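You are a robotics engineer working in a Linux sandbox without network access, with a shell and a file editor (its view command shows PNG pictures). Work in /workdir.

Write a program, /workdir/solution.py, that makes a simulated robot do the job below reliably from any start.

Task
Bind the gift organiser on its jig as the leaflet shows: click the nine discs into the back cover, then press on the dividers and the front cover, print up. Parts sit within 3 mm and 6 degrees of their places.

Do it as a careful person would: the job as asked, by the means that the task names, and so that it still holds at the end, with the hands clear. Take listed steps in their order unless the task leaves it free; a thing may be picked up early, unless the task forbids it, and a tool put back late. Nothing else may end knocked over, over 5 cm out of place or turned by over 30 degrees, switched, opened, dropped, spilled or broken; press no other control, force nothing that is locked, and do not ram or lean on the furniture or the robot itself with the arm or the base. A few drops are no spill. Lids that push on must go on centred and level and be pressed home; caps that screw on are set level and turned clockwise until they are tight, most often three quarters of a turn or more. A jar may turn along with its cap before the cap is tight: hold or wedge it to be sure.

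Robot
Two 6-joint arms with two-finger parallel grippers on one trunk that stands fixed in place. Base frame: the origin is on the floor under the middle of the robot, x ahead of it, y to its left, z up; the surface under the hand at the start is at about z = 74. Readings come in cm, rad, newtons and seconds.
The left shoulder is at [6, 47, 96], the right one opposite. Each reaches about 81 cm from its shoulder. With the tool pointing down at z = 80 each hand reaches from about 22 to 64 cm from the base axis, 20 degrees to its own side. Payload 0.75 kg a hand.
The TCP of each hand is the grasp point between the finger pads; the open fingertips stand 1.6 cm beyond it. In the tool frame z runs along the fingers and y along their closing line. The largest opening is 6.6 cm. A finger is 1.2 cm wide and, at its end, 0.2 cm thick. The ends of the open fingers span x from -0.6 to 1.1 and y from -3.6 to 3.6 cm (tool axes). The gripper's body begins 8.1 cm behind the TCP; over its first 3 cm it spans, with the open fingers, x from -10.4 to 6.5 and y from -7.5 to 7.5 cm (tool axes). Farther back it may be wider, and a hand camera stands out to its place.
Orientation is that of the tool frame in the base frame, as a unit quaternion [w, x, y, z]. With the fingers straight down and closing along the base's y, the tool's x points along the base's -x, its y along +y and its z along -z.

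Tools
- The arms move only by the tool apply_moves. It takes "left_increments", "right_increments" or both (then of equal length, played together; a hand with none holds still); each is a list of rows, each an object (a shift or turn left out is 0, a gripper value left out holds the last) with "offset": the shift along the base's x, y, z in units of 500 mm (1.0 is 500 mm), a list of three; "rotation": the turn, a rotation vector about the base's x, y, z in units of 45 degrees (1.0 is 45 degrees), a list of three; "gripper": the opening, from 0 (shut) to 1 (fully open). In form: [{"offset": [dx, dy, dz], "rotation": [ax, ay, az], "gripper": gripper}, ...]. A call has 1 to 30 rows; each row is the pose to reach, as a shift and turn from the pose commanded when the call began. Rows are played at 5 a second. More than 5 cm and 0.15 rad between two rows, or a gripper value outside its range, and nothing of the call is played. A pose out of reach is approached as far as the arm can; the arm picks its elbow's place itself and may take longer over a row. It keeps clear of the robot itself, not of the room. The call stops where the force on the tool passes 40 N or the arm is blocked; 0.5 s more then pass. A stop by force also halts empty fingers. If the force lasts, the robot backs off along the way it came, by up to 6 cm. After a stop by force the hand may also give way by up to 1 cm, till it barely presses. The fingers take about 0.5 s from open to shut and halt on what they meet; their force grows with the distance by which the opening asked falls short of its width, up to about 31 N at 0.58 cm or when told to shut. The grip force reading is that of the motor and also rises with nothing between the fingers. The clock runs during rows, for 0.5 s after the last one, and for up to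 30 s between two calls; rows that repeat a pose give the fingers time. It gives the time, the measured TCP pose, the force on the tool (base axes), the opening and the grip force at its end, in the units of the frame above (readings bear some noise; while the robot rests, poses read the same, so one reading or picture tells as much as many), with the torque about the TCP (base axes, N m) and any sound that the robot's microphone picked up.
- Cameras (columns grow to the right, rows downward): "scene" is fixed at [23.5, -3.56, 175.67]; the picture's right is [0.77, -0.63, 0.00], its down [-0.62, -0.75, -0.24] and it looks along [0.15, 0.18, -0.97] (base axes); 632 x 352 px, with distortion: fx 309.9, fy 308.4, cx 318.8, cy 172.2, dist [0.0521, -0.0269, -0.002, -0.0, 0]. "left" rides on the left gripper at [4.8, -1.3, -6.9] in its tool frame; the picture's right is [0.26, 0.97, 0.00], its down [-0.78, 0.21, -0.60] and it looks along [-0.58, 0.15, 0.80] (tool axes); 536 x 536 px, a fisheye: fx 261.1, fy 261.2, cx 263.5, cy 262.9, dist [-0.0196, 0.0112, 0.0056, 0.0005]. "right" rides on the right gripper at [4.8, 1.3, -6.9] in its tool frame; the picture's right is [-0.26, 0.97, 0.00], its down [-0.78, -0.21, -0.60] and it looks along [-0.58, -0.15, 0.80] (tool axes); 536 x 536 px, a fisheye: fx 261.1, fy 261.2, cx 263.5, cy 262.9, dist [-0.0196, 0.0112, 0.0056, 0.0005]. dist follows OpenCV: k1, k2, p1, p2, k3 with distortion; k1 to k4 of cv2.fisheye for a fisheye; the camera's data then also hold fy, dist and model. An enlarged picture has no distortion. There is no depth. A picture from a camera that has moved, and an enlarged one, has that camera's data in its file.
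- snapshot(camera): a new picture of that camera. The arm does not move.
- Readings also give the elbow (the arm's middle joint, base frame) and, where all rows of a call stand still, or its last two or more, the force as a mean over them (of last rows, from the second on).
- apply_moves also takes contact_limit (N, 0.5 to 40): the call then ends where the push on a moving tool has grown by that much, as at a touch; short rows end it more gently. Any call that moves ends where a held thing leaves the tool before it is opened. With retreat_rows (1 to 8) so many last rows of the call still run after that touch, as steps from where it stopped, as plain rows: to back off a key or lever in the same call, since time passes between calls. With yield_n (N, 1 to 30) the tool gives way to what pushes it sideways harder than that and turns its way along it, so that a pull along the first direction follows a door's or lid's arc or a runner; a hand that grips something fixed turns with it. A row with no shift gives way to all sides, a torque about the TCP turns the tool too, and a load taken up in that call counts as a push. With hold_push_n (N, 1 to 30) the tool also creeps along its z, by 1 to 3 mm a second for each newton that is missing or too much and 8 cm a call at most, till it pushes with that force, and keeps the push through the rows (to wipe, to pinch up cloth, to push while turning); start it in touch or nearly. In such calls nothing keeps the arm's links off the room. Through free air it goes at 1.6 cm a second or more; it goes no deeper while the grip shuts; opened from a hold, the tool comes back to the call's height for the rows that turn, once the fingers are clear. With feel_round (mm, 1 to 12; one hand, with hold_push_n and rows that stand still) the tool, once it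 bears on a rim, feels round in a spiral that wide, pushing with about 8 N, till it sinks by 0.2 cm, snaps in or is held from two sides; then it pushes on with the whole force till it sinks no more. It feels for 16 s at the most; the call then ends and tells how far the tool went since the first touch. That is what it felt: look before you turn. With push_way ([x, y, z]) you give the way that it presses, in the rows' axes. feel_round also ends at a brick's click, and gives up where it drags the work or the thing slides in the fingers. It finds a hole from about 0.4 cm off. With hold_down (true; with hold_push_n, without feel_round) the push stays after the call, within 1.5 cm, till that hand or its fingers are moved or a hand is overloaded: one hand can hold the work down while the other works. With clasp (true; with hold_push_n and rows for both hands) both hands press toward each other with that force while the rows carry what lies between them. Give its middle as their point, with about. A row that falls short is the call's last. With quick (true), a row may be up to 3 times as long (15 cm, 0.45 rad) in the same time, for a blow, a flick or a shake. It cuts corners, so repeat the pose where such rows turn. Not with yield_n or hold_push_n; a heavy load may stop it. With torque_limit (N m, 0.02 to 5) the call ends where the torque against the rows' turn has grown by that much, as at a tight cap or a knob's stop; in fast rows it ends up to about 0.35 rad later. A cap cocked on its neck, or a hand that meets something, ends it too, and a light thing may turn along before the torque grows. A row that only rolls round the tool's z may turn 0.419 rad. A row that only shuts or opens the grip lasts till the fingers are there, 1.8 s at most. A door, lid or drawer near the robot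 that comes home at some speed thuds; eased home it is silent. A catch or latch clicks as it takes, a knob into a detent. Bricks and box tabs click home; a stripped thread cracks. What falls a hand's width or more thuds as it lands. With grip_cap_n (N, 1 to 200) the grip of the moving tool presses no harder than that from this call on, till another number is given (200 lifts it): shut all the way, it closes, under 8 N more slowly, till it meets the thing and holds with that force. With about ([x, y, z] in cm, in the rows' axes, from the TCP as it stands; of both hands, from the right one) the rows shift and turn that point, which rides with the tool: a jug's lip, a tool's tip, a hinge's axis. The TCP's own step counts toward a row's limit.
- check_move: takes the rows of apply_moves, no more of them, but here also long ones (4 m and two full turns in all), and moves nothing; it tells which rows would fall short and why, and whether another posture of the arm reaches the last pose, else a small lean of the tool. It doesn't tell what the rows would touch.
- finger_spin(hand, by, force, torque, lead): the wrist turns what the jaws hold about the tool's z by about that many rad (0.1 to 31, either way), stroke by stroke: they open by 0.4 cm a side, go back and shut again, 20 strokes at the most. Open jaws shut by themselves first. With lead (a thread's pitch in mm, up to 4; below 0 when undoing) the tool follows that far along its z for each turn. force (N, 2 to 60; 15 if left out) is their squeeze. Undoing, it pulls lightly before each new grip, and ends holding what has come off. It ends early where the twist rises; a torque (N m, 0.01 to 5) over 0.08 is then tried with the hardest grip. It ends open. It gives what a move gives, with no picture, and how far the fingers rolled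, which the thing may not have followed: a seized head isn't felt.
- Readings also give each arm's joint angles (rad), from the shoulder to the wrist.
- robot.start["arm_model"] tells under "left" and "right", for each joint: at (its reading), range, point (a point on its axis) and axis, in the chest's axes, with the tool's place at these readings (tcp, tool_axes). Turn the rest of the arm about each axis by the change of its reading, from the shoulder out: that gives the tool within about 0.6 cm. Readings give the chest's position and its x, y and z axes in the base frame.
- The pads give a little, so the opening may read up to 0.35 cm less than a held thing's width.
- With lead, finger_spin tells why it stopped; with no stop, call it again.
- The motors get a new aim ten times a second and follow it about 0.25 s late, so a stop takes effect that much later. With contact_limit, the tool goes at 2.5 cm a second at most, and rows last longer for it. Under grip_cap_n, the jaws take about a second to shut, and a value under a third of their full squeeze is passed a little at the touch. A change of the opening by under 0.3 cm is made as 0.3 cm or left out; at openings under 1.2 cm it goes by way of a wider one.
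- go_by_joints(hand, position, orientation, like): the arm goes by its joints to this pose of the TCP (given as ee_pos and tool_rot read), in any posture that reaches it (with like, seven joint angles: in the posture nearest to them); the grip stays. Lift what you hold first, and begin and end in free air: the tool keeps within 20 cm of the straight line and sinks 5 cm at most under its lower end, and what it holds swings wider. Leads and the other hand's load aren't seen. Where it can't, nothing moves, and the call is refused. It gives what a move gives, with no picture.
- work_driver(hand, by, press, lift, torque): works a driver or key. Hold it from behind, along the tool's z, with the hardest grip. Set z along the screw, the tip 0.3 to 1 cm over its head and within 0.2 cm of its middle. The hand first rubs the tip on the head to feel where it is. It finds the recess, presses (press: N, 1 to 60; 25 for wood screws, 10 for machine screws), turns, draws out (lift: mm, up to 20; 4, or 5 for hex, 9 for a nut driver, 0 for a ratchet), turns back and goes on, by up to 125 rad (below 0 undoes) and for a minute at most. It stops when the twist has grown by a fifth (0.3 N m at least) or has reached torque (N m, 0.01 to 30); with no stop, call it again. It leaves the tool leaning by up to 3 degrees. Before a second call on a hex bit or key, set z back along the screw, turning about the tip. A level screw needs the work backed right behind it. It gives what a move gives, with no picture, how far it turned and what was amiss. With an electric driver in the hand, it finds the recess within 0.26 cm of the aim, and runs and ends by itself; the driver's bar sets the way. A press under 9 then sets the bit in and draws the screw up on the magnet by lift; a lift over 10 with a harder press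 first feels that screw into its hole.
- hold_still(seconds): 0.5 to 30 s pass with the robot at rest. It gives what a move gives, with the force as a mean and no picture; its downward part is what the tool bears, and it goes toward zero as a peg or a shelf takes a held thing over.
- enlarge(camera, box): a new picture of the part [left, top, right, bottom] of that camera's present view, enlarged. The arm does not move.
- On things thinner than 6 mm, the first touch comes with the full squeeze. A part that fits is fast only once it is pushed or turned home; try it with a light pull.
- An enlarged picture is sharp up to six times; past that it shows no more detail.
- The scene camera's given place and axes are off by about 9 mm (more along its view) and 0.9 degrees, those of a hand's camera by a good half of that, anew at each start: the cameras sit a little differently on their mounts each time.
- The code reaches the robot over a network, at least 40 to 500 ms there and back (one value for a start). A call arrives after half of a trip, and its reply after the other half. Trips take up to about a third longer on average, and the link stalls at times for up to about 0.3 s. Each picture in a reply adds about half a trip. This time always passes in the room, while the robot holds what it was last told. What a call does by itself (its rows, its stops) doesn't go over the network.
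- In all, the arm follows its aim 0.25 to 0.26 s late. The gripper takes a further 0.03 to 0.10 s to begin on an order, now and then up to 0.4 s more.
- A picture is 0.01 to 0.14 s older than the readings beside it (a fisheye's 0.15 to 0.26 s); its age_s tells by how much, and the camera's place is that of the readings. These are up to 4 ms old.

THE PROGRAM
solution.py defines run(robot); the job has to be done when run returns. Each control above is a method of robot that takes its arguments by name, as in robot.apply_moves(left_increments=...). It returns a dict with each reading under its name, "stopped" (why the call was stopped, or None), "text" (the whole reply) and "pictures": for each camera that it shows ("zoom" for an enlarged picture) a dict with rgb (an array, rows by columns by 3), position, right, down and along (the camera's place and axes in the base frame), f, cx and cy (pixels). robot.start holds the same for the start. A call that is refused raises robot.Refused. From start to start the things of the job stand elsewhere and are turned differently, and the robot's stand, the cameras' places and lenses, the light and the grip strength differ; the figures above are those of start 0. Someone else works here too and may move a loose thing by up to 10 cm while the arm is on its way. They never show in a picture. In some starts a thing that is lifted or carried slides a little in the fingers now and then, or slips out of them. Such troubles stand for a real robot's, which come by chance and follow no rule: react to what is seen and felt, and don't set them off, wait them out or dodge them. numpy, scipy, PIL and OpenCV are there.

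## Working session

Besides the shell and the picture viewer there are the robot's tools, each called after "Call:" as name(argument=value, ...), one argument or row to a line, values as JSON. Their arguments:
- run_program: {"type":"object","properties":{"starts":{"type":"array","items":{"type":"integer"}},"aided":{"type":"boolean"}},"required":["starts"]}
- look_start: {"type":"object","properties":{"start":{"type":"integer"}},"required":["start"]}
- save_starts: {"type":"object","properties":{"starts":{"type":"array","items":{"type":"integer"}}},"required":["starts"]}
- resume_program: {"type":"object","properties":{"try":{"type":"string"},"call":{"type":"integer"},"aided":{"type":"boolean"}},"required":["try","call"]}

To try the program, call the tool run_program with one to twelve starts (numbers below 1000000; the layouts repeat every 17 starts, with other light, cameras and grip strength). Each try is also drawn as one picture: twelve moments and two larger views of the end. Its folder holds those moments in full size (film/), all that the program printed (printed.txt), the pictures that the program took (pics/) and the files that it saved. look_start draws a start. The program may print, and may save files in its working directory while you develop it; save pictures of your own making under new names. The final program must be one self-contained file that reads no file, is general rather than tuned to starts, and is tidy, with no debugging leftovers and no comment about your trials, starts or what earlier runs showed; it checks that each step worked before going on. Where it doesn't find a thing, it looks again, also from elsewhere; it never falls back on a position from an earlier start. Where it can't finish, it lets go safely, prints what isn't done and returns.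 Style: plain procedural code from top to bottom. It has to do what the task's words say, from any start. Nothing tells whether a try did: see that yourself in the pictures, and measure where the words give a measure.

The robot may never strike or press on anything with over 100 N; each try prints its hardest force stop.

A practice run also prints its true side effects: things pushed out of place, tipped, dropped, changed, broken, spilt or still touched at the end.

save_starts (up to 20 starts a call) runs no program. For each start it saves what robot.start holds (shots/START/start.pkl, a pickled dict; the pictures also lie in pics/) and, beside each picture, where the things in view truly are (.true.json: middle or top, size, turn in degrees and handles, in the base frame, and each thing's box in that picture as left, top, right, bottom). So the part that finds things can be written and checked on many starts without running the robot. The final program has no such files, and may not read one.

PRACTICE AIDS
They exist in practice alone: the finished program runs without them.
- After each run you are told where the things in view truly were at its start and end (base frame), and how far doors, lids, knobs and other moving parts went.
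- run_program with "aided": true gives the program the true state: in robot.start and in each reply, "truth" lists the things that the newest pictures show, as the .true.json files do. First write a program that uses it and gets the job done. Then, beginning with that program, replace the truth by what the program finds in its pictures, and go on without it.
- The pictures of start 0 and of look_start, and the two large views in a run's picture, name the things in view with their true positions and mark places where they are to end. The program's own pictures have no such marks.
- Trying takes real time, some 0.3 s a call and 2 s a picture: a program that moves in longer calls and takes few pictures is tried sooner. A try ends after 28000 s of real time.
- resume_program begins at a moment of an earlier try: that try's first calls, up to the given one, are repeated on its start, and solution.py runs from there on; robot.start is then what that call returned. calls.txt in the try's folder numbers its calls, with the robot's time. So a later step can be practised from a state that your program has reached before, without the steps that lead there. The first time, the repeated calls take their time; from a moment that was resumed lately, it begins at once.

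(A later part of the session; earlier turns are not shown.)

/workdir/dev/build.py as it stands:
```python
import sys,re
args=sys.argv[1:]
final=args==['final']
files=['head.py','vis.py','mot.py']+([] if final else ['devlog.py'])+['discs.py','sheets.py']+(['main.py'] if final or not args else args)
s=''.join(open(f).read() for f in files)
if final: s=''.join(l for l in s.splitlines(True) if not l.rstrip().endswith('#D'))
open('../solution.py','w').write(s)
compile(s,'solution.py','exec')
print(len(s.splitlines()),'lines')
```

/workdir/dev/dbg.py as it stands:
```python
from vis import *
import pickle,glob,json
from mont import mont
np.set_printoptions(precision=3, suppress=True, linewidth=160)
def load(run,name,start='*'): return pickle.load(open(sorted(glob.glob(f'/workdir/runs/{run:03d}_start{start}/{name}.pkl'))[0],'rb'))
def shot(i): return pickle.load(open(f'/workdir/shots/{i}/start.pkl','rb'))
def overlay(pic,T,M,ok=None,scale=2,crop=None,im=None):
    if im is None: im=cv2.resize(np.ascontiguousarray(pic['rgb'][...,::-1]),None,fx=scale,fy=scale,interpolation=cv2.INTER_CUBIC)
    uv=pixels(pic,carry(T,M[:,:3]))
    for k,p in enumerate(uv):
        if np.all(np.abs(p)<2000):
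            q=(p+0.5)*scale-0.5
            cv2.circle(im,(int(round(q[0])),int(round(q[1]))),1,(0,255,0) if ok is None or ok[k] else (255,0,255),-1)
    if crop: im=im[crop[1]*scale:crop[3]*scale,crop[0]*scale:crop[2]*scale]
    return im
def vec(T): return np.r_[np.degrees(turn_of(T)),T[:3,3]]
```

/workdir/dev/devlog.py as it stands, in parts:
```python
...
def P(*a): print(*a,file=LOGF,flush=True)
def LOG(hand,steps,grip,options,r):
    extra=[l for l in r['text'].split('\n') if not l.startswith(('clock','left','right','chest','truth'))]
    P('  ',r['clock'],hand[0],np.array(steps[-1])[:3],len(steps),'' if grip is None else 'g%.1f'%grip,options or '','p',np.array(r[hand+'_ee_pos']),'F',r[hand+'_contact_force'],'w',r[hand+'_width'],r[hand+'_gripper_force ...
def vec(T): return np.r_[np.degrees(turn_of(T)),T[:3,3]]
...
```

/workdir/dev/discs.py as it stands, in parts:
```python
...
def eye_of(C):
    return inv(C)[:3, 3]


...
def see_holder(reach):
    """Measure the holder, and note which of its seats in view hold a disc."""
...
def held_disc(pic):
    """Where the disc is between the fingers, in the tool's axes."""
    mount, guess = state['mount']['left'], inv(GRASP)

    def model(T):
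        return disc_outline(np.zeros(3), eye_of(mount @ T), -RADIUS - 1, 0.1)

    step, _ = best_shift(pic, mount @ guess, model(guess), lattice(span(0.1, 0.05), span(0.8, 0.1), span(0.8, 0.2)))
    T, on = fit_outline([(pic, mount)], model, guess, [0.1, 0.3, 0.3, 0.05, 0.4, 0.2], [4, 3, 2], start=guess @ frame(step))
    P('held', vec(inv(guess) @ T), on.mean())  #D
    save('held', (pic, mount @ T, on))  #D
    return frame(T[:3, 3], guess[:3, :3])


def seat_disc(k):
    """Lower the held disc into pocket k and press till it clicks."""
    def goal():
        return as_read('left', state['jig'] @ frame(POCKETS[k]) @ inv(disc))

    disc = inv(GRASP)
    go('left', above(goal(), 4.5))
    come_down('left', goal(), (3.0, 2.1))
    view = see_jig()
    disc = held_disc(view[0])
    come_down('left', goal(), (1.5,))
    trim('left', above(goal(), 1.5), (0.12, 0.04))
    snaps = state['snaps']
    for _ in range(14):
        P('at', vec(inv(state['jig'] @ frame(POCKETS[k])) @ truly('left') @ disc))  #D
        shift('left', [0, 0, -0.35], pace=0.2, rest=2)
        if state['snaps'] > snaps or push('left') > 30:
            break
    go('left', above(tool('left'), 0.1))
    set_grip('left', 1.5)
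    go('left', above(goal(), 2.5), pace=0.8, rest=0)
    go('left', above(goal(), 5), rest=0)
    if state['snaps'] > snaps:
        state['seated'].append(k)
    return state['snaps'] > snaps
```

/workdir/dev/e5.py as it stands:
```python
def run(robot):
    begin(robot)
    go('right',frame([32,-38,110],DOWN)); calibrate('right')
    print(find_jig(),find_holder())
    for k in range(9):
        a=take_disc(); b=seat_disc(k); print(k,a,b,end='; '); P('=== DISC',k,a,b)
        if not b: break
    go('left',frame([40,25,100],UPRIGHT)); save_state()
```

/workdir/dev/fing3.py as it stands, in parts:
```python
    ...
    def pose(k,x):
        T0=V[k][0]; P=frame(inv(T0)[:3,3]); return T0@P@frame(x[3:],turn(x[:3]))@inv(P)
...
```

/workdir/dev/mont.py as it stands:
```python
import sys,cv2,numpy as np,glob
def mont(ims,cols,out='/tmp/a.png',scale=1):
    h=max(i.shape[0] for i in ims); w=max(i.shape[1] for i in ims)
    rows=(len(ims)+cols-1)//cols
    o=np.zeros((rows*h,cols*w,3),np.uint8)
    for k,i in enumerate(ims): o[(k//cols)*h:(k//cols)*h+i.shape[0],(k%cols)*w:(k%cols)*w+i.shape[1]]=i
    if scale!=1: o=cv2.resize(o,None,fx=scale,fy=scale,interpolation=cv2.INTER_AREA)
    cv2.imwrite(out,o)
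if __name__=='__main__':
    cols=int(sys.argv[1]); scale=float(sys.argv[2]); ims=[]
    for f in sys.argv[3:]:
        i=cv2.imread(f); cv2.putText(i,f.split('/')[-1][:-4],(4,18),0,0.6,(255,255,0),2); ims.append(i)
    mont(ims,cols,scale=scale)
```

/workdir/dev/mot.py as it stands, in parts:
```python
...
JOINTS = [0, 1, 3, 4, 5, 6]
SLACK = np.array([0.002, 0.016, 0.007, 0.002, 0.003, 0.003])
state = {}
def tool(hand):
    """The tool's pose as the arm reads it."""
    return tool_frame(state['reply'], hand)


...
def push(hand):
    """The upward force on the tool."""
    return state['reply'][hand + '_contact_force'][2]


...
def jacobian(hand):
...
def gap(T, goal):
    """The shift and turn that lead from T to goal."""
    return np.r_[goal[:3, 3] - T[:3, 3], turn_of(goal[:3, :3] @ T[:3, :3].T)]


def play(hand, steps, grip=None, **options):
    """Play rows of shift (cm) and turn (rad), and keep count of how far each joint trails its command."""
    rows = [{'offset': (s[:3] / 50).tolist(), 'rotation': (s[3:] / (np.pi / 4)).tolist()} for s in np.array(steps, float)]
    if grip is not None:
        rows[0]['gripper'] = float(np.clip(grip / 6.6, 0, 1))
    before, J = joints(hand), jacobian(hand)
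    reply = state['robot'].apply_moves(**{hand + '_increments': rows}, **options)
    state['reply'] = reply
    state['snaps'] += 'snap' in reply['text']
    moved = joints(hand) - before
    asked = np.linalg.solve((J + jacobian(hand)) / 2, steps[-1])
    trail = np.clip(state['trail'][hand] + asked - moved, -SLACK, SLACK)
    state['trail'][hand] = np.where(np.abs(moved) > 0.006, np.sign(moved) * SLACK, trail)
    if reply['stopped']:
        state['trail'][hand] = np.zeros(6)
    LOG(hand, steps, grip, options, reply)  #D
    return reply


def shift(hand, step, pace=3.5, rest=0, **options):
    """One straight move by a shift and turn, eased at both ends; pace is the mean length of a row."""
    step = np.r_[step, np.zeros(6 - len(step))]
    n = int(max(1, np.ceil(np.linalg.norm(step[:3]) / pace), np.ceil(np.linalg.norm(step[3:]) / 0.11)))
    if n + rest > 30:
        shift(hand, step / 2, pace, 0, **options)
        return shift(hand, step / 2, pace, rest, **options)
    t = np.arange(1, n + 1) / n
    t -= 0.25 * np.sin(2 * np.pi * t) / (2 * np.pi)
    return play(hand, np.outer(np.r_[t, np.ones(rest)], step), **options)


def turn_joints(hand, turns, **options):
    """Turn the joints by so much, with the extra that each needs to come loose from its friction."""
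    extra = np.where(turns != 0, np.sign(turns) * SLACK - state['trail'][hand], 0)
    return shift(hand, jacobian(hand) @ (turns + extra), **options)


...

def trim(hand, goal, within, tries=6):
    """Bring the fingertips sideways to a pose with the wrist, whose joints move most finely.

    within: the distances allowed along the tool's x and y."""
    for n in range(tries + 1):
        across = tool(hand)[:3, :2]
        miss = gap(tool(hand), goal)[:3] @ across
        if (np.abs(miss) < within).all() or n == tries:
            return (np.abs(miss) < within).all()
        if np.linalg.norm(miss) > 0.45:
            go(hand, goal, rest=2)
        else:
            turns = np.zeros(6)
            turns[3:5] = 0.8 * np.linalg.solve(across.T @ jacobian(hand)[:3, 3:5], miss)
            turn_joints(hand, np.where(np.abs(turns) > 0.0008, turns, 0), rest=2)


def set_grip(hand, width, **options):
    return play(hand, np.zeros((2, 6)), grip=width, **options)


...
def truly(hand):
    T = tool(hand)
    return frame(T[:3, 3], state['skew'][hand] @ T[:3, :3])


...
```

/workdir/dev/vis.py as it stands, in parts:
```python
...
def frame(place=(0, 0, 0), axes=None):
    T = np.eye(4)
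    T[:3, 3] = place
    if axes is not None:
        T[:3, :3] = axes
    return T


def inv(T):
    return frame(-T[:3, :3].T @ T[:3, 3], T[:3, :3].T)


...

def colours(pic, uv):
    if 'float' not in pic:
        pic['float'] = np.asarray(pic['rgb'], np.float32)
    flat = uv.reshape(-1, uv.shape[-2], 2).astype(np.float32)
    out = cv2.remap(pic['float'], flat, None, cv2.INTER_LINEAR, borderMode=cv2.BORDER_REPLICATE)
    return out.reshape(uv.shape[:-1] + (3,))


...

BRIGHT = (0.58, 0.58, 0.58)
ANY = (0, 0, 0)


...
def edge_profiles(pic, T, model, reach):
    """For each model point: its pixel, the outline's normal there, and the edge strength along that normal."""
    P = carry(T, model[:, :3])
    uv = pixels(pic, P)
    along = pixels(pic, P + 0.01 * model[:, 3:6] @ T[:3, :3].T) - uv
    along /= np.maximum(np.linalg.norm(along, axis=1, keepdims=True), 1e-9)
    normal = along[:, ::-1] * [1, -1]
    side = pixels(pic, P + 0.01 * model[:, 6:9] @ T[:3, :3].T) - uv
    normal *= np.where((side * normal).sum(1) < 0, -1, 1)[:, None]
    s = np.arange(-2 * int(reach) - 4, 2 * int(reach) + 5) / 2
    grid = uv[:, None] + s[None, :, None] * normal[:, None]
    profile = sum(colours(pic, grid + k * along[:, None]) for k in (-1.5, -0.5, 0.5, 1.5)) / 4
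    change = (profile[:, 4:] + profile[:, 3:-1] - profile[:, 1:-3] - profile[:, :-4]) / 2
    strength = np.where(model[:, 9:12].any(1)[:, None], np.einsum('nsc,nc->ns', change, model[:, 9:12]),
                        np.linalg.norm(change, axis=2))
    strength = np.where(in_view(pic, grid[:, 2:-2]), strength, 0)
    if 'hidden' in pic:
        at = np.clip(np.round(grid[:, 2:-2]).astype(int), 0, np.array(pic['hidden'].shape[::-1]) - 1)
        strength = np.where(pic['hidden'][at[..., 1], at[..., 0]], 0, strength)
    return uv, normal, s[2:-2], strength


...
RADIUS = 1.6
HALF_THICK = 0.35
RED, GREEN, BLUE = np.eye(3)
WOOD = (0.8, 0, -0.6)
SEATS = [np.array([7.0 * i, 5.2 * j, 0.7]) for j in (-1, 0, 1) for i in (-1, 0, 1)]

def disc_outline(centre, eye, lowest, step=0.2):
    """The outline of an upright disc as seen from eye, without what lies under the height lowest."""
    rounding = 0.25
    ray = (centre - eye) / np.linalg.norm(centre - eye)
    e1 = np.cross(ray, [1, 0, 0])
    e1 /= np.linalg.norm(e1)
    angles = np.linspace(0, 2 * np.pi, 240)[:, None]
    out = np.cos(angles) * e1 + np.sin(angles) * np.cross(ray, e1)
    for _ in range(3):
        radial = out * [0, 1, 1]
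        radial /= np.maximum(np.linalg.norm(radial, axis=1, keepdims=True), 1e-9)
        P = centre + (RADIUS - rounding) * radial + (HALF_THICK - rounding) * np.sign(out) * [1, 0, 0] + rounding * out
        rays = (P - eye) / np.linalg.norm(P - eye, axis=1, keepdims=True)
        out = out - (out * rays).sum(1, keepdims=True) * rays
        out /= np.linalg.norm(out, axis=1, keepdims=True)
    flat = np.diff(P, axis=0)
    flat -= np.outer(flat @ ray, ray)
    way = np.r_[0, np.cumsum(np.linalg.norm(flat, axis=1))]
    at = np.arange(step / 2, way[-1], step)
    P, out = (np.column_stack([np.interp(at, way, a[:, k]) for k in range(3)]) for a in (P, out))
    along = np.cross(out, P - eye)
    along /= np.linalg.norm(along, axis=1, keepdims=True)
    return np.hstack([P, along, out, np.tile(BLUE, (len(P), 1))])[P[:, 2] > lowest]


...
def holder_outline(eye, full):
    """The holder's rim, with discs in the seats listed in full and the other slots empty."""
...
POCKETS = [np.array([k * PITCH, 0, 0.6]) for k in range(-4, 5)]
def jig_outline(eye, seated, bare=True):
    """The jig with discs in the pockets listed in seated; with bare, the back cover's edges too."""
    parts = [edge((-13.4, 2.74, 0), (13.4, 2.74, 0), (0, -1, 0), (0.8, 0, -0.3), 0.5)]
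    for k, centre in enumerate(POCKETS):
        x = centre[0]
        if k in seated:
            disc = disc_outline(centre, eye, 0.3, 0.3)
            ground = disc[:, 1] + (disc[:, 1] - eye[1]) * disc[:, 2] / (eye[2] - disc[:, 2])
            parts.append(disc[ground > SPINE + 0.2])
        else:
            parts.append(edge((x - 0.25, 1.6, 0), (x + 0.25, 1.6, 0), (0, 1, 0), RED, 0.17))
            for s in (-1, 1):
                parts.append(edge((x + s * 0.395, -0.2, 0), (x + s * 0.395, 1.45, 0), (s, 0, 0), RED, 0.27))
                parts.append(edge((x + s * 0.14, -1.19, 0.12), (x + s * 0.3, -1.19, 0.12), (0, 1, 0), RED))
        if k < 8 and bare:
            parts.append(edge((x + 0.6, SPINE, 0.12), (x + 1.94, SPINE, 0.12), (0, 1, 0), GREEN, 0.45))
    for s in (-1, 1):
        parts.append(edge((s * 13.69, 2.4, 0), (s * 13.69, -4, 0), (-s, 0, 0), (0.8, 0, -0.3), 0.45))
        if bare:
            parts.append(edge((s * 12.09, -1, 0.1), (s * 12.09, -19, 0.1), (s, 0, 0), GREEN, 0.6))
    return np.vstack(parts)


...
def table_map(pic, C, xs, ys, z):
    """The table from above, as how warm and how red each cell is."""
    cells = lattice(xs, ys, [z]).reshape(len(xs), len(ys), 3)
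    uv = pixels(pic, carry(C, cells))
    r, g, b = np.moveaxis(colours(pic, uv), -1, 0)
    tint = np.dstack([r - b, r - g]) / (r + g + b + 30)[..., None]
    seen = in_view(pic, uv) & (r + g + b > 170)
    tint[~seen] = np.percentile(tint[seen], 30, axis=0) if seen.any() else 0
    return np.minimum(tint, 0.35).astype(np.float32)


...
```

View /tmp/a.png

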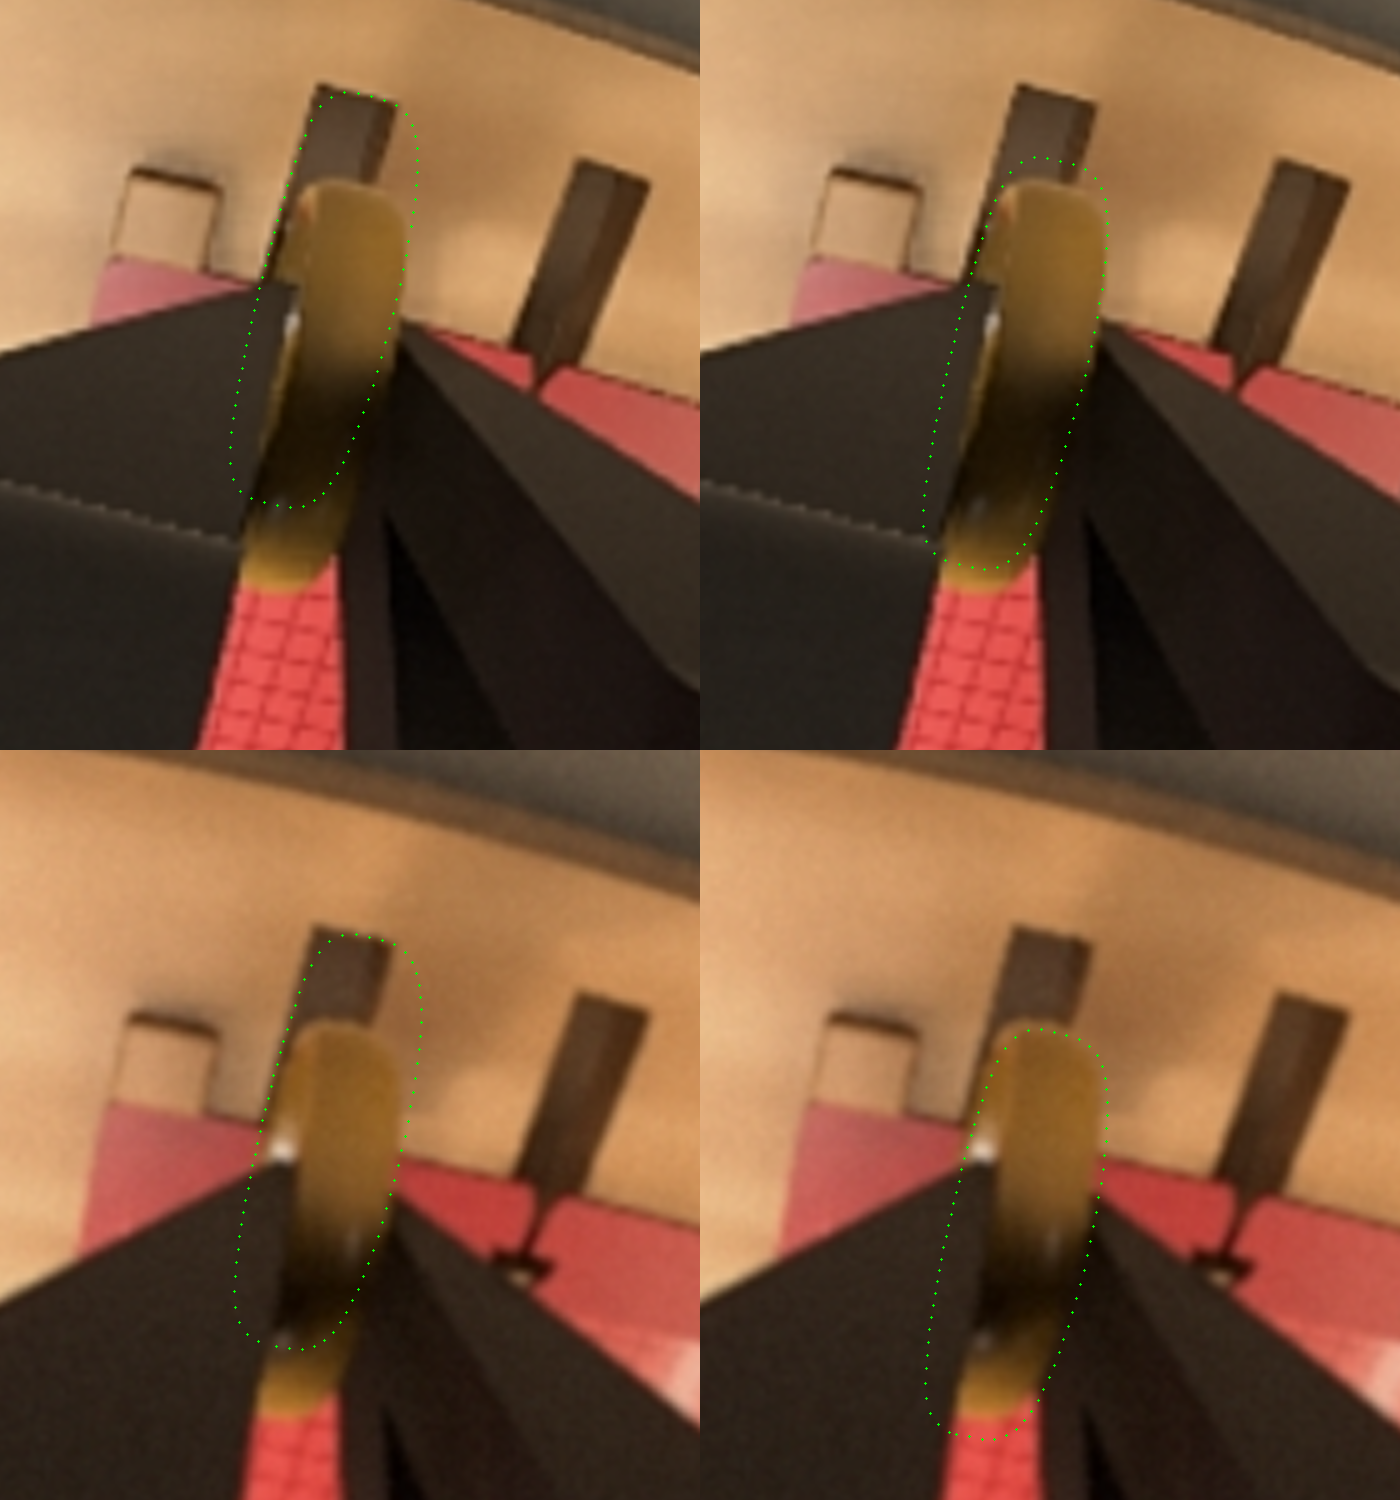

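```bash
cd /workdir/dev; python3 - <<'E'
s=open('vis.py').read()
s=s.replace('''def colours(pic, uv):
    if 'float' not in pic:
        pic['float'] = np.asarray(pic['rgb'], np.float32)
''','''def colours(pic, uv):
    """Red, green and blue at these pixels, and how golden they are whatever the light."""
    if 'float' not in pic:
        rgb = np.asarray(pic['rgb'], np.float32)
        pic['float'] = np.dstack([rgb, 700 * (rgb[..., 1] - rgb[..., 2]) / (rgb.sum(2) + 40)])
''').replace("return out.reshape(uv.shape[:-1] + (3,))","return out.reshape(uv.shape[:-1] + (4,))")
s=s.replace('''BRIGHT = (0.58, 0.58, 0.58)
ANY = (0, 0, 0)
''','''RED, GREEN, BLUE, GOLD = np.eye(4)
BRIGHT = 0.58 * (RED + GREEN + BLUE)
WOOD = 0.8 * RED - 0.5 * BLUE
ANY = np.zeros(4)
''').replace('''RED, GREEN, BLUE = np.eye(3)
WOOD = (0.8, 0, -0.6)
''','').replace("model[:, 9:12]","model[:, 9:]").replace("(0.8, 0, -0.3)","WOOD")
s=s.replace("np.linalg.norm(change, axis=2)","np.linalg.norm(change[..., :3], axis=2)")
s=s.replace("np.tile(BLUE, (len(P), 1))","np.tile(-GOLD, (len(P), 1))")
s=s.replace("r, g, b = np.moveaxis(colours(pic, uv), -1, 0)","r, g, b, _ = np.moveaxis(colours(pic, uv), -1, 0)")
open('vis.py','w').write(s)
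s=open('discs.py').read()
s=s.replace('''        return disc_outline(np.zeros(3), eye_of(mount @ T), -RADIUS - 1, 0.1)
''','''        outline = disc_outline(np.zeros(3), eye_of(mount @ T), -RADIUS, 0.07)
        return outline[(outline[:, 1] > 0.9) | ((outline[:, 1] < 0) & (np.abs(outline[:, 6]) < 0.6))]
''').replace("[0.1, 0.3, 0.3, 0.05, 0.4, 0.2]","[0.1, 0.3, 0.3, 0.05, 0.4, 0.3]")
open('discs.py','w').write(s)
E
cat > t.py <<'E'
from dbg import *
exec(open('mot.py').read()); exec(open('discs.py').read()); P=print; save=lambda *a:None
ims=[]
for st in (8,3):
    pic,T,on=load(11,'held0',st); mount=load(11,'jig2',st)[4]; state['mount']={'left':mount}
    TT=mount@held_disc(pic)
    M=disc_outline(np.zeros(3),inv(TT)[:3,3],-3,.1)
    ims.append(overlay(pic,TT,M,None,4,(195,140,355,290)))
for st in (8,3):
    pic,T,full,on=load(11,'holder1',st)
    state.update(holder=frame(),jig=frame([0,0,.97]),full=full); look=lambda h:(pic,T)
    _,T=see_holder(.9)
    ims.append(overlay(pic,T,holder_outline(inv(T)[:3,3],full),None,2,(180,0,500,300)))
mont(ims,2)
E
python3 t.py
```

```text
held [ 0.    -0.002 -0.036  0.04  -0.223  0.006] 0.9459459459459459
held [ 0.     0.002 -0.01   0.012 -0.138 -0.404] 0.9210526315789473
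holder [-0.091 -0.092  0.02  -0.004  0.    -0.015] 0.4680232558139535 0.6337209302325582
holder [ 0.032 -0.189  0.035 -0.006 -0.013 -0.02 ] 0.5507246376811594 0.6898550724637681
```

View /tmp/a.png

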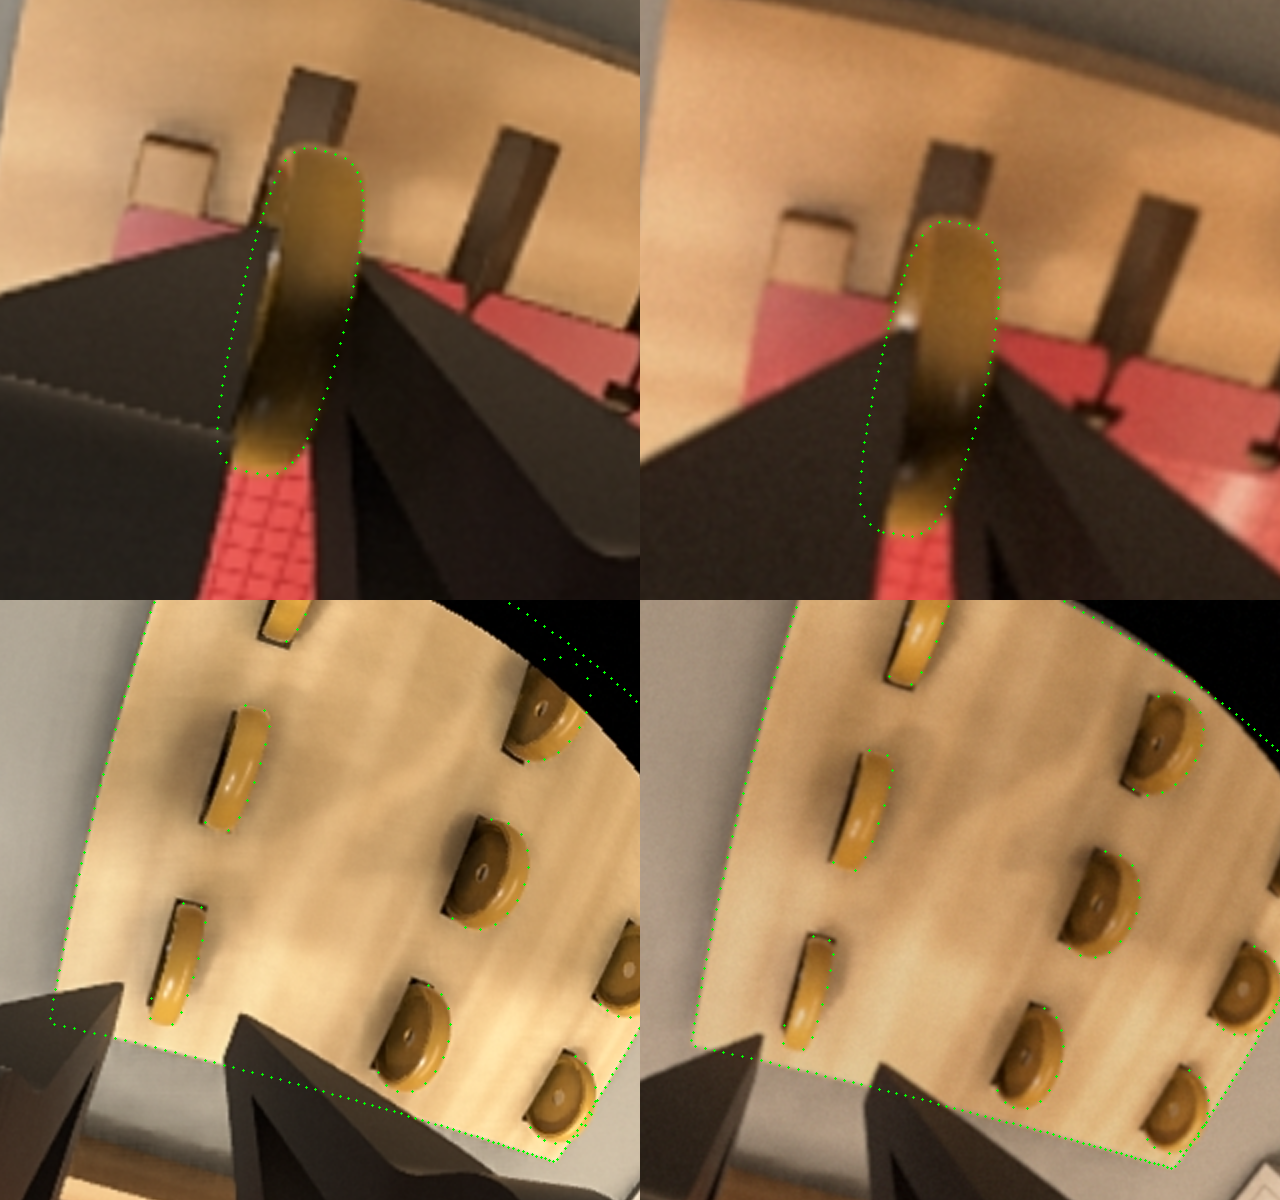

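```bash
cd /workdir/dev; python3 - <<'E'
s=open('mot.py').read()
a=s.index('def shift('); b=s.index('def trim(')
s=s[:a]+'''def shift(hand, step, pace=3.5, rest=0, lead=np.zeros(6), **options):
    """One straight move by a shift and turn, eased at both ends; lead is added from the first row on."""
    step = np.r_[step, np.zeros(6 - len(step))]
    n = int(max(1, np.ceil(np.linalg.norm(step[:3]) / pace), np.ceil(np.linalg.norm(step[3:]) / 0.11)))
    if n + rest > 29:
        shift(hand, step / 2, pace, 0, lead, **options)
        return shift(hand, step / 2, pace, rest, **options)
    t = np.arange(0 if lead.any() else 1, n + 1) / n
    t -= 0.25 * np.sin(2 * np.pi * t) / (2 * np.pi)
    return play(hand, lead + np.outer(np.r_[t, np.ones(rest)], step), **options)


def loosen(hand, turns):
    """The extra command that the joints need to come loose from their friction for these turns."""
    return jacobian(hand) @ np.where(turns != 0, np.sign(turns) * SLACK - state['trail'][hand], 0)


def go(hand, goal, rest=1, **options):
    """Move straight to a pose. Joints that are nearly right stay as they are."""
    step = gap(tool(hand), goal)
    J = jacobian(hand)
    turns = np.linalg.solve(J, step)
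    turns[np.abs(turns) * np.maximum(np.linalg.norm(J[:3], axis=0), 10) < 0.08] = 0
    return shift(hand, J @ turns, rest=rest, lead=loosen(hand, turns), **options)


'''+s[b:]
s=s.replace('''            turn_joints(hand, np.where(np.abs(turns) > 0.0008, turns, 0), rest=2)
''','''            turns[np.abs(turns) < 0.0008] = 0
            shift(hand, jacobian(hand) @ turns + loosen(hand, turns), rest=2)
''').replace("0.016, 0.007","0.019, 0.007")
s=s.replace("    LOG(hand, steps, grip, options, reply)  #D","    LOG(hand, steps, grip, options, reply, asked, moved)  #D")
open('mot.py','w').write(s)
s=open('devlog.py').read()
s=s.replace("def LOG(hand,steps,grip,options,r):\n","CALLS=[]\ndef LOG(hand,steps,grip,options,r,asked,moved):\n    CALLS.append((hand,asked,moved,r[hand+'_contact_force']))\n")
open('devlog.py','w').write(s)
s=open('discs.py').read()
a=s.index("    snaps = state['snaps']\n"); b=s.index("    set_grip('left', 1.5)")
s=s[:a]+'''    snaps, sent, top = state['snaps'], 0, tool('left')[2, 3]
    for _ in range(14):
        P('at', vec(inv(state['jig'] @ frame(POCKETS[k])) @ truly('left') @ disc))  #D
        shift('left', [0, 0, -0.35], pace=0.2, rest=2)
        sent += 0.35
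        if state['snaps'] > snaps or push('left') > 30:
            break
    P('end', vec(inv(state['jig'] @ frame(POCKETS[k])) @ truly('left') @ disc))  #D
    shift('left', [0, 0, sent - (top - tool('left')[2, 3]) + 0.3], pace=0.6, rest=1)
'''+s[b:]
open('discs.py','w').write(s)
E
sed -i "s/save_state()/save_state(); save('calls',CALLS)/" e5.py; python3 build.py e5.py
```

```text
685 lines
```

Call:
run_program(
  starts=[8,3],
)

```text
start 8: the program ran to its end; ended at 399 s after 258 calls; force stops 0; side effects: none; picture: runs/012_start8/film.png
truly, at the start (base frame, cm): gold binding disc middle [31.9, 38.4, 76.3], turned -85.0 degrees; gold binding disc middle [32.3, 33.2, 76.3], turned -85.0 degrees; gold binding disc middle [32.7, 28.0, 76.3], turned -85.0 degrees; gold binding disc middle [38.8, 39.0, 76.3], turned -85.0 degrees; gold binding disc middle [39.3, 33.8, 76.3], turned -85.0 degrees; gold binding disc middle [39.7, 28.6, 76.3], turned -85.0 degrees; gold binding disc middle [45.8, 39.5, 76.3], turned -85.0 degrees; gold binding disc middle [46.2, 34.4, 76.3], turned -85.0 degrees; gold binding disc middle [46.7, 29.2, 76.3], turned -85.0 degrees; green budget divider middle [39.4, -19.9, 84.7], turned 90.0 degrees; yellow gifts divider middle [39.4, -10.9, 84.7], turned 90.0 degrees; pink cards divider middle [39.4, -22.9, 84.7], turned 90.0 degrees; purple party divider middle [39.4, -13.9, 84.7], turned 90.0 degrees; blue menu divider middle [39.4, -16.9, 84.7], turned 90.0 degrees; floral front cover middle [39.4, -26.0, 84.7], turned -90.0 degrees; red check back cover middle [39.4, 7.8, 76.7], turned -90.0 degrees
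truly, at the end (base frame, cm): gold binding disc middle [44.5, 17.8, 77.2], turned -90.0 degrees; gold binding disc middle [36.9, 17.8, 77.2], turned -90.0 degrees; gold binding disc middle [29.2, 17.8, 77.2], turned -90.0 degrees; gold binding disc middle [47.0, 17.8, 77.2], turned -90.0 degrees; gold binding disc middle [39.4, 17.8, 77.2], turned -90.0 degrees; gold binding disc middle [31.8, 17.8, 77.2], turned -89.0 degrees; gold binding disc middle [49.6, 17.8, 77.2], turned -90.0 degrees; gold binding disc middle [41.9, 17.8, 77.2], turned -90.0 degrees; gold binding disc middle [34.3, 17.8, 77.2], turned -90.0 degrees; green budget divider middle [39.4, -19.9, 84.7], turned 90.0 degrees; yellow gifts divider middle [39.4, -10.9, 84.7], turned 90.0 degrees; pink cards divider middle [39.4, -22.9, 84.7], turned 90.0 degrees; purple party divider middle [39.4, -13.9, 84.7], turned 90.0 degrees; blue menu divider middle [39.4, -16.9, 84.7], turned 90.0 degrees; floral front cover middle [39.4, -26.0, 84.7], turned -90.0 degrees; disc holder middle [39.8, 33.8, 74.8], turned -86.0 degrees
True True
0 True True; 1 True True; 2 True True; 3 True True; 4 True True; 5 True True; 6 True True; 7 True True; 8 True True;

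start 3: the program ran to its end; ended at 316 s after 188 calls; force stops 0; side effects: none; picture: runs/012_start3/film.png
truly, at the start (base frame, cm): gold binding disc middle [43.4, 39.5, 76.3], turned -87.0 degrees; gold binding disc middle [43.7, 34.3, 76.3], turned -87.0 degrees; gold binding disc middle [44.0, 29.1, 76.3], turned -87.0 degrees; gold binding disc middle [50.3, 39.9, 76.3], turned -87.0 degrees; gold binding disc middle [50.6, 34.7, 76.3], turned -87.0 degrees; gold binding disc middle [50.9, 29.5, 76.3], turned -87.0 degrees; gold binding disc middle [57.3, 40.3, 76.3], turned -87.0 degrees; gold binding disc middle [57.6, 35.1, 76.3], turned -87.0 degrees; gold binding disc middle [57.9, 29.9, 76.3], turned -87.0 degrees; green budget divider middle [50.4, -20.8, 84.7], turned 81.0 degrees; yellow gifts divider middle [51.8, -11.9, 84.7], turned 81.0 degrees; pink cards divider middle [50.0, -23.8, 84.7], turned 81.0 degrees; purple party divider middle [51.4, -14.9, 84.7], turned 81.0 degrees; blue menu divider middle [50.9, -17.8, 84.7], turned 81.0 degrees; floral front cover middle [49.5, -26.8, 84.7], turned -99.0 degrees; disc holder middle [50.6, 34.7, 74.8], turned -87.0 degrees
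truly, at the end (base frame, cm): gold binding disc middle [43.5, 39.5, 76.3], turned -87.0 degrees; gold binding disc middle [46.9, 17.8, 77.2], turned -90.0 degrees; gold binding disc middle [39.2, 17.8, 77.2], turned -90.0 degrees; gold binding disc middle [50.5, 39.9, 76.3], turned -87.0 degrees; gold binding disc middle [49.4, 17.8, 77.2], turned -90.0 degrees; gold binding disc middle [41.8, 17.8, 77.2], turned -90.0 degrees; gold binding disc middle [57.4, 40.3, 76.3], turned -87.0 degrees; gold binding disc middle [51.9, 17.9, 77.2], turned -90.0 degrees; gold binding disc middle [44.3, 17.8, 77.2], turned -89.0 degrees; green budget divider middle [50.4, -20.8, 84.7], turned 81.0 degrees; yellow gifts divider middle [51.8, -11.9, 84.7], turned 81.0 degrees; pink cards divider middle [50.0, -23.8, 84.7], turned 81.0 degrees; purple party divider middle [51.4, -14.9, 84.7], turned 81.0 degrees; blue menu divider middle [50.9, -17.8, 84.7], turned 81.0 degrees; floral front cover middle [49.5, -26.8, 84.7], turned -99.0 degrees; disc holder middle [50.8, 34.7, 74.8], turned -86.0 degrees
True True
0 True True; 1 True True; 2 True True; 3 True True; 4 True True; 5 True False;
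```

```bash
cd /workdir; grep -E "^(held|end|grasp|    =>)|snap" runs/012_start8/log.txt | cut -c1-150; echo; grep -E "^(held|end|grasp)|snap" runs/012_start3/log.txt | cut -c1-150;  tail -42 runs/012_start3/log.txt | cut -c1-150
```

```text
    => [39.57 18.   76.67] skew [-0.57 -1.04  3.15]
    => [39.58 18.   76.69] skew [-0.6  -1.04  3.15]
grasp [ 0.12  0.17  0.3  -0.05 -0.04  0.01]
    => [39.55 18.08 76.73] skew [-0.2  -0.99  3.12]
held [ 0.    0.01 -0.03  0.04 -0.06 -0.09] 0.8918918918918919
   49.4 l [ 0.    0.   -0.35] 4   p [29.39 17.96 78.99] F [2.6, -3.7, 9.0] w 0.55 33.6 heard: snap
end [ 0.04 -0.1   0.37  0.04 -0.03 -0.23]
grasp [ 0.23 -0.16 -0.22 -0.03 -0.04  0.05]
    => [39.52 18.08 76.72] skew [-0.12 -0.99  3.12]
held [-0.    0.01 -0.03  0.04 -0.06 -0.02] 1.0
   93.6 l [ 0.    0.   -0.35] 4   p [31.9  17.97 78.98] F [1.0, 1.1, 13.0] w 0.55 32.8 heard: snap
end [-0.44 -0.35  0.93  0.05 -0.03 -0.16]
grasp [-0.24 -0.57 -0.67 -0.05  0.09  0.18]
    => [39.5  18.07 76.7 ] skew [-0.39 -1.07  3.04]
held [-0.    0.01 -0.04  0.05  0.04  0.02] 1.0
   143.7 l [ 0.    0.   -0.35] 4   p [34.45 17.82 78.9 ] F [1.7, -0.5, 10.6] w 0.55 33.1 heard: snap
end [-0.05 -0.42 -0.2   0.09 -0.06 -0.18]
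grasp [ 0.   -0.03 -0.14 -0.   -0.07  0.05]
    => [39.5  18.03 76.74] skew [-0.36 -1.1   3.14]
held [-0.   -0.01 -0.04  0.04 -0.09  0.  ] 0.972972972972973
   182.6 l [ 0.    0.   -0.35] 4   p [36.97 17.96 78.94] F [-0.4, -0.4, 11.0] w 0.55 32.5 heard: snap
end [-0.18 -0.46  0.14  0.06 -0.01 -0.19]
grasp [-0.27 -0.09 -0.03  0.01 -0.   -0.07]
    => [39.5  18.1  76.73] skew [ 0.6  -1.02  3.12]
held [-0.   -0.   -0.03  0.04 -0.08 -0.15] 1.0
   219.6 l [ 0.    0.   -0.35] 4   p [39.51 17.98 79.09] F [-2.3, 1.1, 14.3] w 0.55 33.1 heard: snap
end [-0.44 -0.3  -0.12  0.06 -0.06 -0.2 ]
grasp [-0.07  0.07  0.71 -0.02 -0.04  0.03]
    => [39.5  18.09 76.77] skew [ 0.97 -1.25  3.18]
held [-0.    0.01 -0.03  0.04 -0.16 -0.08] 0.9459459459459459
   262.4 l [ 0.    0.   -0.35] 4   p [42.06 18.03 79.03] F [-1.5, 1.3, 10.2] w 0.55 32.8 heard: snap
end [ 0.17 -0.43 -0.23  0.07 -0.07 -0.22]
grasp [ 0.25  0.03  0.3  -0.03  0.03  0.06]
    => [39.54 18.03 76.76] skew [-0.28 -1.74  3.26]
held [-0.    0.01 -0.03  0.03 -0.19  0.08] 0.972972972972973
   303.2 l [ 0.    0.   -0.35] 4   p [44.67 17.98 78.87] F [-2.2, 2.1, 9.5] w 0.55 33.6 heard: snap
end [ 0.12 -0.03 -0.06  0.08 -0.09 -0.21]
grasp [ 0.14 -0.12 -0.2  -0.01  0.01  0.03]
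    => [39.57 17.95 76.77] skew [-0.54 -1.92  3.25]
held [-0.    0.02 -0.03  0.04 -0.03 -0.05] 0.972972972972973
   342.7 l [ 0.    0.   -0.35] 4   p [47.25 17.68 78.96] F [-6.9, 4.8, 14.1] w 0.55 33.0 heard: snap
end [-0.07  0.19  0.17  0.09 -0.16 -0.25]
grasp [ 0.38  0.02 -0.55  0.01 -0.08 -0.02]
    => [39.63 17.9  76.69] skew [-1.01 -2.4   3.32]
held [-0.   -0.01 -0.02  0.03 -0.04 -0.14] 0.9473684210526315
   390.0 l [ 0.    0.   -0.35] 4   p [49.79 17.76 79.01] F [5.2, -2.1, 8.8] w 0.55 33.3 heard: snap
end [ 0.38 -0.2  -0.16  0.04 -0.02 -0.22]

grasp [-0.09 -0.34 -0.12 -0.08  0.02  0.01]
held [ 0.    0.   -0.01  0.01 -0.06 -0.24] 0.7567567567567568
   56.1 l [ 0.    0.   -0.35] 4   p [39.14 17.35 79.23] F [2.0, -2.0, 14.9] w 0.55 32.0 heard: snap
end [ 0.15 -0.44 -0.12  0.08 -0.01 -0.1 ]
grasp [ 0.21 -0.09 -0.11 -0.04 -0.07  0.17]
held [-0.    0.02 -0.03  0.03 -0.08  0.06] 0.7948717948717948
   98.9 l [ 0.    0.   -0.35] 4   p [41.66 17.4  78.87] F [-3.6, 4.7, 11.9] w 0.55 32.0 heard: snap
end [-0.22 -0.44  0.05  0.1   0.   -0.15]
grasp [-0.19 -0.22 -0.16 -0.06  0.07  0.04]
held [-0.    0.01 -0.03  0.04 -0.11  0.02] 0.8974358974358975
   139.7 l [ 0.    0.   -0.35] 4   p [44.22 17.42 78.87] F [-1.0, 0.0, 11.7] w 0.55 31.4 heard: snap
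end [-0.08  0.03  0.38  0.07 -0.02 -0.19]
grasp [-0.13  0.01 -0.18 -0.06  0.05 -0.06]
held [ 0.    0.01  0.01 -0.    0.06 -0.22] 0.631578947368421
   188.0 l [ 0.    0.   -0.35] 4   p [46.83 17.23 79.21] F [-5.4, 5.0, 25.3] w 0.55 31.8 heard: snap
end [-0.19 -0.3   0.15  0.11 -0.03 -0.09]
grasp [-0.04 -0.35 -0.34 -0.01  0.03 -0.01]
held [-0.    0.02 -0.03  0.03 -0.09 -0.11] 0.9459459459459459
   238.3 l [ 0.    0.   -0.35] 4   p [49.32 17.47 79.05] F [2.4, -2.6, 12.4] w 0.55 32.0 heard: snap
end [-0.13  0.23  0.42  0.03 -0.07 -0.12]
grasp [ 0.14 -0.45 -0.05 -0.03 -0.05  0.39]
held [-0.    0.   -0.04  0.04 -0.3   0.44] 0.717948717948718
end [-1.69 -4.01 -0.04  1.29 -0.2   0.94]
   275.8 l [-0.37  0.23 -5.6 ] 6   p [51.42 17.71 80.01] F [-15.5, 9.6, 1.8] w 0.55 31.9 
   277.7 l [ 0.58 -0.34  2.82] 5   p [51.77 17.48 80.71] F [16.9, -11.4, -4.3] w 0.55 31.8 
jig [-0.01 -0.31 -0.01 49.37 17.57 76.67] 0.7049808429118773 184
    => [49.34 17.57 76.68] skew [3.86 0.31 1.31]
held [-0.    0.   -0.04  0.04 -0.3   0.44] 0.717948717948718
   280.2 l [ 0.03  0.18 -0.56] 4   p [51.74 17.56 80.18] F [11.3, -8.0, -5.9] w 0.55 31.8 
   281.7 l [ 0.11  0.2  -0.01] 3   p [51.86 17.75 80.21] F [10.6, -7.1, -5.7] w 0.55 32.3 
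at [ 0.22 -0.42 -0.09  0.03  0.03  1.56]
   283.5 l [ 0.    0.   -0.35] 4   p [51.89 17.74 80.25] F [12.0, -7.7, -4.0] w 0.55 32.0 
at [ 0.06 -0.58 -0.09  0.06  0.02  1.6 ]
   285.2 l [ 0.    0.   -0.35] 4   p [51.99 17.71 80.26] F [9.1, -6.1, -1.1] w 0.55 31.8 
at [-0.18 -0.99 -0.1   0.17 -0.02  1.61]
   287.0 l [ 0.    0.   -0.35] 4   p [52.09 17.67 80.22] F [11.2, -8.3, -1.0] w 0.55 31.9 
at [-0.26 -1.23 -0.11  0.28 -0.06  1.57]
   288.7 l [ 0.    0.   -0.35] 4   p [52.14 17.65 80.12] F [10.0, -6.2, 0.3] w 0.55 32.2 
at [-0.42 -1.56 -0.12  0.33 -0.09  1.48]
   290.4 l [ 0.    0.   -0.35] 4   p [52.23 17.61 80.11] F [2.0, -2.2, 1.1] w 0.55 32.2 
at [-0.58 -1.72 -0.13  0.43 -0.13  1.47]
   292.2 l [ 0.    0.   -0.35] 4   p [52.37 17.55 80.07] F [6.2, -4.0, 2.9] w 0.55 31.5 
at [-0.82 -2.13 -0.06  0.58 -0.2   1.43]
   293.9 l [ 0.    0.   -0.35] 4   p [52.38 17.58 79.97] F [4.9, -4.1, 3.4] w 0.55 32.5 
at [-0.82 -2.3  -0.07  0.59 -0.17  1.33]
   295.7 l [ 0.    0.   -0.35] 4   p [52.39 17.57 79.74] F [3.8, -2.9, 4.0] w 0.55 31.6 
at [-0.89 -2.54  0.01  0.61 -0.18  1.1 ]
   297.4 l [ 0.    0.   -0.35] 4   p [52.38 17.59 79.61] F [-4.2, 1.6, 5.9] w 0.55 31.4 
at [-0.89 -2.54 -0.07  0.6  -0.16  0.97]
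   299.2 l [ 0.    0.   -0.35] 4   p [52.53 17.56 79.63] F [2.0, -0.1, 11.9] w 0.55 32.2 
at [-1.14 -2.79 -0.08  0.75 -0.19  0.99]
   300.9 l [ 0.    0.   -0.35] 4   p [52.61 17.57 79.59] F [-5.0, 3.5, 13.0] w 0.55 32.2 
at [-1.21 -3.03 -0.09  0.84 -0.19  0.95]
   302.6 l [ 0.    0.   -0.35] 4   p [52.75 17.57 79.6 ] F [-2.9, 3.4, 16.1] w 0.55 32.2 
at [-1.37 -3.36 -0.1   0.99 -0.19  0.96]
   304.4 l [ 0.    0.   -0.35] 4   p [52.94 17.55 79.57] F [-0.2, 2.1, 20.0] w 0.55 31.7 
at [-1.53 -3.69 -0.03  1.18 -0.21  0.93]
   306.1 l [ 0.    0.   -0.35] 4   p [53.04 17.57 79.58] F [-6.5, 6.4, 19.5] w 0.55 32.3 
end [-1.69 -4.01 -0.04  1.29 -0.2   0.94]
   308.9 l [0.   0.   4.57] 9   p [51.9  18.07 79.88] F [-3.1, 2.2, -6.2] w 0.55 32.5 
   310.2 l [0. 0. 0.] 2 g1.5  p [51.92 18.02 79.96] F [1.6, -0.5, -4.9] w 1.53 0.0 
   311.8 l [-0.14 -0.52  1.25] 3   p [51.72 17.61 80.7 ] F [-1.2, 1.6, -7.7] w 1.53 0.1 
   313.1 l [0.21 0.25 2.95] 2   p [51.92 17.47 83.58] F [-0.9, -0.2, -7.3] w 1.53 0.0 
=== DISC 5 True False
   315.8 l [-12.25   7.57  16.01] 9   p [ 40.56  24.75 101.2 ] F [8.5, -4.2, -0.9] w 1.53 0.1 
```

```bash
cd /workdir; tail -68 runs/012_start3/log.txt | head -27| cut -c1-150; cd dev; cat > t.py <<'E'
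from dbg import *
for st in (8,3):
    L=[l for l in load(12,'calls0',st) if l[0]=='left']
    for j in range(6):
        d=[]
        for a,b in zip(L[:-1],L[1:]):
            if abs(a[2][j])>.003 and abs(b[2][j])>.003 and a[2][j]*b[2][j]<0 and abs(b[2][j])<.15 and max(a[3][2],b[3][2])<8: d.append(abs(b[1][j]-b[2][j])*500)
        print(st,j,len(d),np.percentile(d,[10,50,90]).round(1))
E
python3 t.py
```

```text
at [-0.05  0.31  0.43  0.03  0.01 -0.04]
   238.3 l [ 0.    0.   -0.35] 4   p [49.32 17.47 79.05] F [2.4, -2.6, 12.4] w 0.55 32.0 heard: snap
end [-0.13  0.23  0.42  0.03 -0.07 -0.12]
   239.8 l [0.   0.   1.02] 3   p [49.3  17.45 79.09] F [6.4, -5.1, -0.9] w 0.55 31.8 
   241.3 l [0. 0. 0.] 2 g1.5  p [49.13 17.5  79.  ] F [6.0, -3.5, -0.4] w 1.53 0.2 
   243.3 l [ 0.58 -0.37  3.92] 5   p [49.15 17.67 80.9 ] F [0.4, 0.5, -7.4] w 1.53 0.1 
   244.6 l [ 0.14 -0.12  3.27] 1   p [49.36 17.46 84.1 ] F [2.6, -1.1, -6.9] w 1.53 0.1 
=== DISC 4 True True
   247.2 l [ 8.33 17.73 -1.39] 8 g2.2  p [58.05 34.62 85.18] F [-18.4, 3.9, 0.0] w 2.25 0.0 
holder [ 1.27 -1.21  3.29 50.92 34.94 75.45] 0.7588832487309645 0.8730964467005076
   250.3 l [-0.41  0.71 -4.44] 7   p [57.77 35.33 80.84] F [-12.2, 1.4, 1.7] w 2.25 0.1 
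   252.0 l [ 0.13 -0.31 -1.07] 4   p [57.65 35.21 79.76] F [-10.7, 3.9, 4.3] w 2.25 0.1 
   253.6 l [ 0.21 -0.01 -0.  ] 3   p [58.03 35.15 79.71] F [-2.8, 0.2, 3.6] w 2.25 0.0 
   255.3 l [-0.11  0.17 -1.16] 4   p [58.02 35.14 78.8 ] F [1.1, -0.5, 5.0] w 2.25 0.1 
   257.0 l [-0.11  0.03 -0.84] 4   p [58.02 35.13 78.  ] F [3.1, -1.5, 4.7] w 2.25 0.0 
   258.6 l [-0.2   0.11 -0.01] 3   p [57.81 35.19 77.79] F [4.3, -1.7, 3.1] w 2.25 0.1 
   260.1 l [ 0.2  -0.03  0.  ] 3   p [57.81 35.32 77.75] F [-11.4, 2.4, 3.3] w 2.25 0.0 
   261.7 l [ 0.07 -0.18  0.01] 3   p [57.77 35.13 77.65] F [-14.9, 2.1, 3.5] w 2.25 0.1 
   263.2 l [ 0.13  0.1  -0.01] 3   p [58.06 35.18 77.66] F [5.2, -1.0, 3.6] w 2.25 0.0 
   264.7 l [-0.24 -0.02  0.  ] 3   p [57.77 35.24 77.57] F [-7.0, 1.8, 2.2] w 2.25 0.0 
   266.3 l [ 0.23 -0.08  0.  ] 3   p [57.87 35.14 77.57] F [-4.8, 0.4, 2.3] w 2.25 0.0 
grasp [ 0.14 -0.45 -0.05 -0.03 -0.05  0.39]
   267.8 l [0. 0. 0.] 2 g0.0  p [57.88 35.16 77.56] F [-11.6, 3.0, 3.8] w 0.55 31.9 
   269.8 l [ 0.9  -0.03  4.94] 5   p [58.2  35.2  80.14] F [2.3, 0.2, -6.6] w 0.55 31.8 
   271.1 l [-0.26  0.01  3.83] 2   p [58.2  35.21 83.82] F [-0.9, -0.9, -7.4] w 0.55 32.1 
   273.7 l [ -6.7  -17.93  -0.66] 8   p [51.96 17.54 85.59] F [-16.8, 10.3, -0.2] w 0.55 31.9 
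   275.8 l [-0.37  0.23 -5.6 ] 6   p [51.42 17.71 80.01] F [-15.5, 9.6, 1.8] w 0.55 31.9 
8 0 10 [0.5 1.6 3.7]
8 1 15 [13.1 16.  18.5]
8 2 15 [3.4 6.4 9.9]
8 3 21 [0.2 2.9 5. ]
8 4 19 [0.5 3.2 8.4]
8 5 26 [1.3 2.6 4.2]
3 0 4 [0.6 1.4 2.9]
3 1 11 [16.5 21.5 24.5]
3 2 8 [ 1.3  6.  10.1]
3 3 21 [0.4 1.2 3.3]
3 4 15 [0.3 2.8 5.7]
3 5 13 [1.  1.5 3.2]
```

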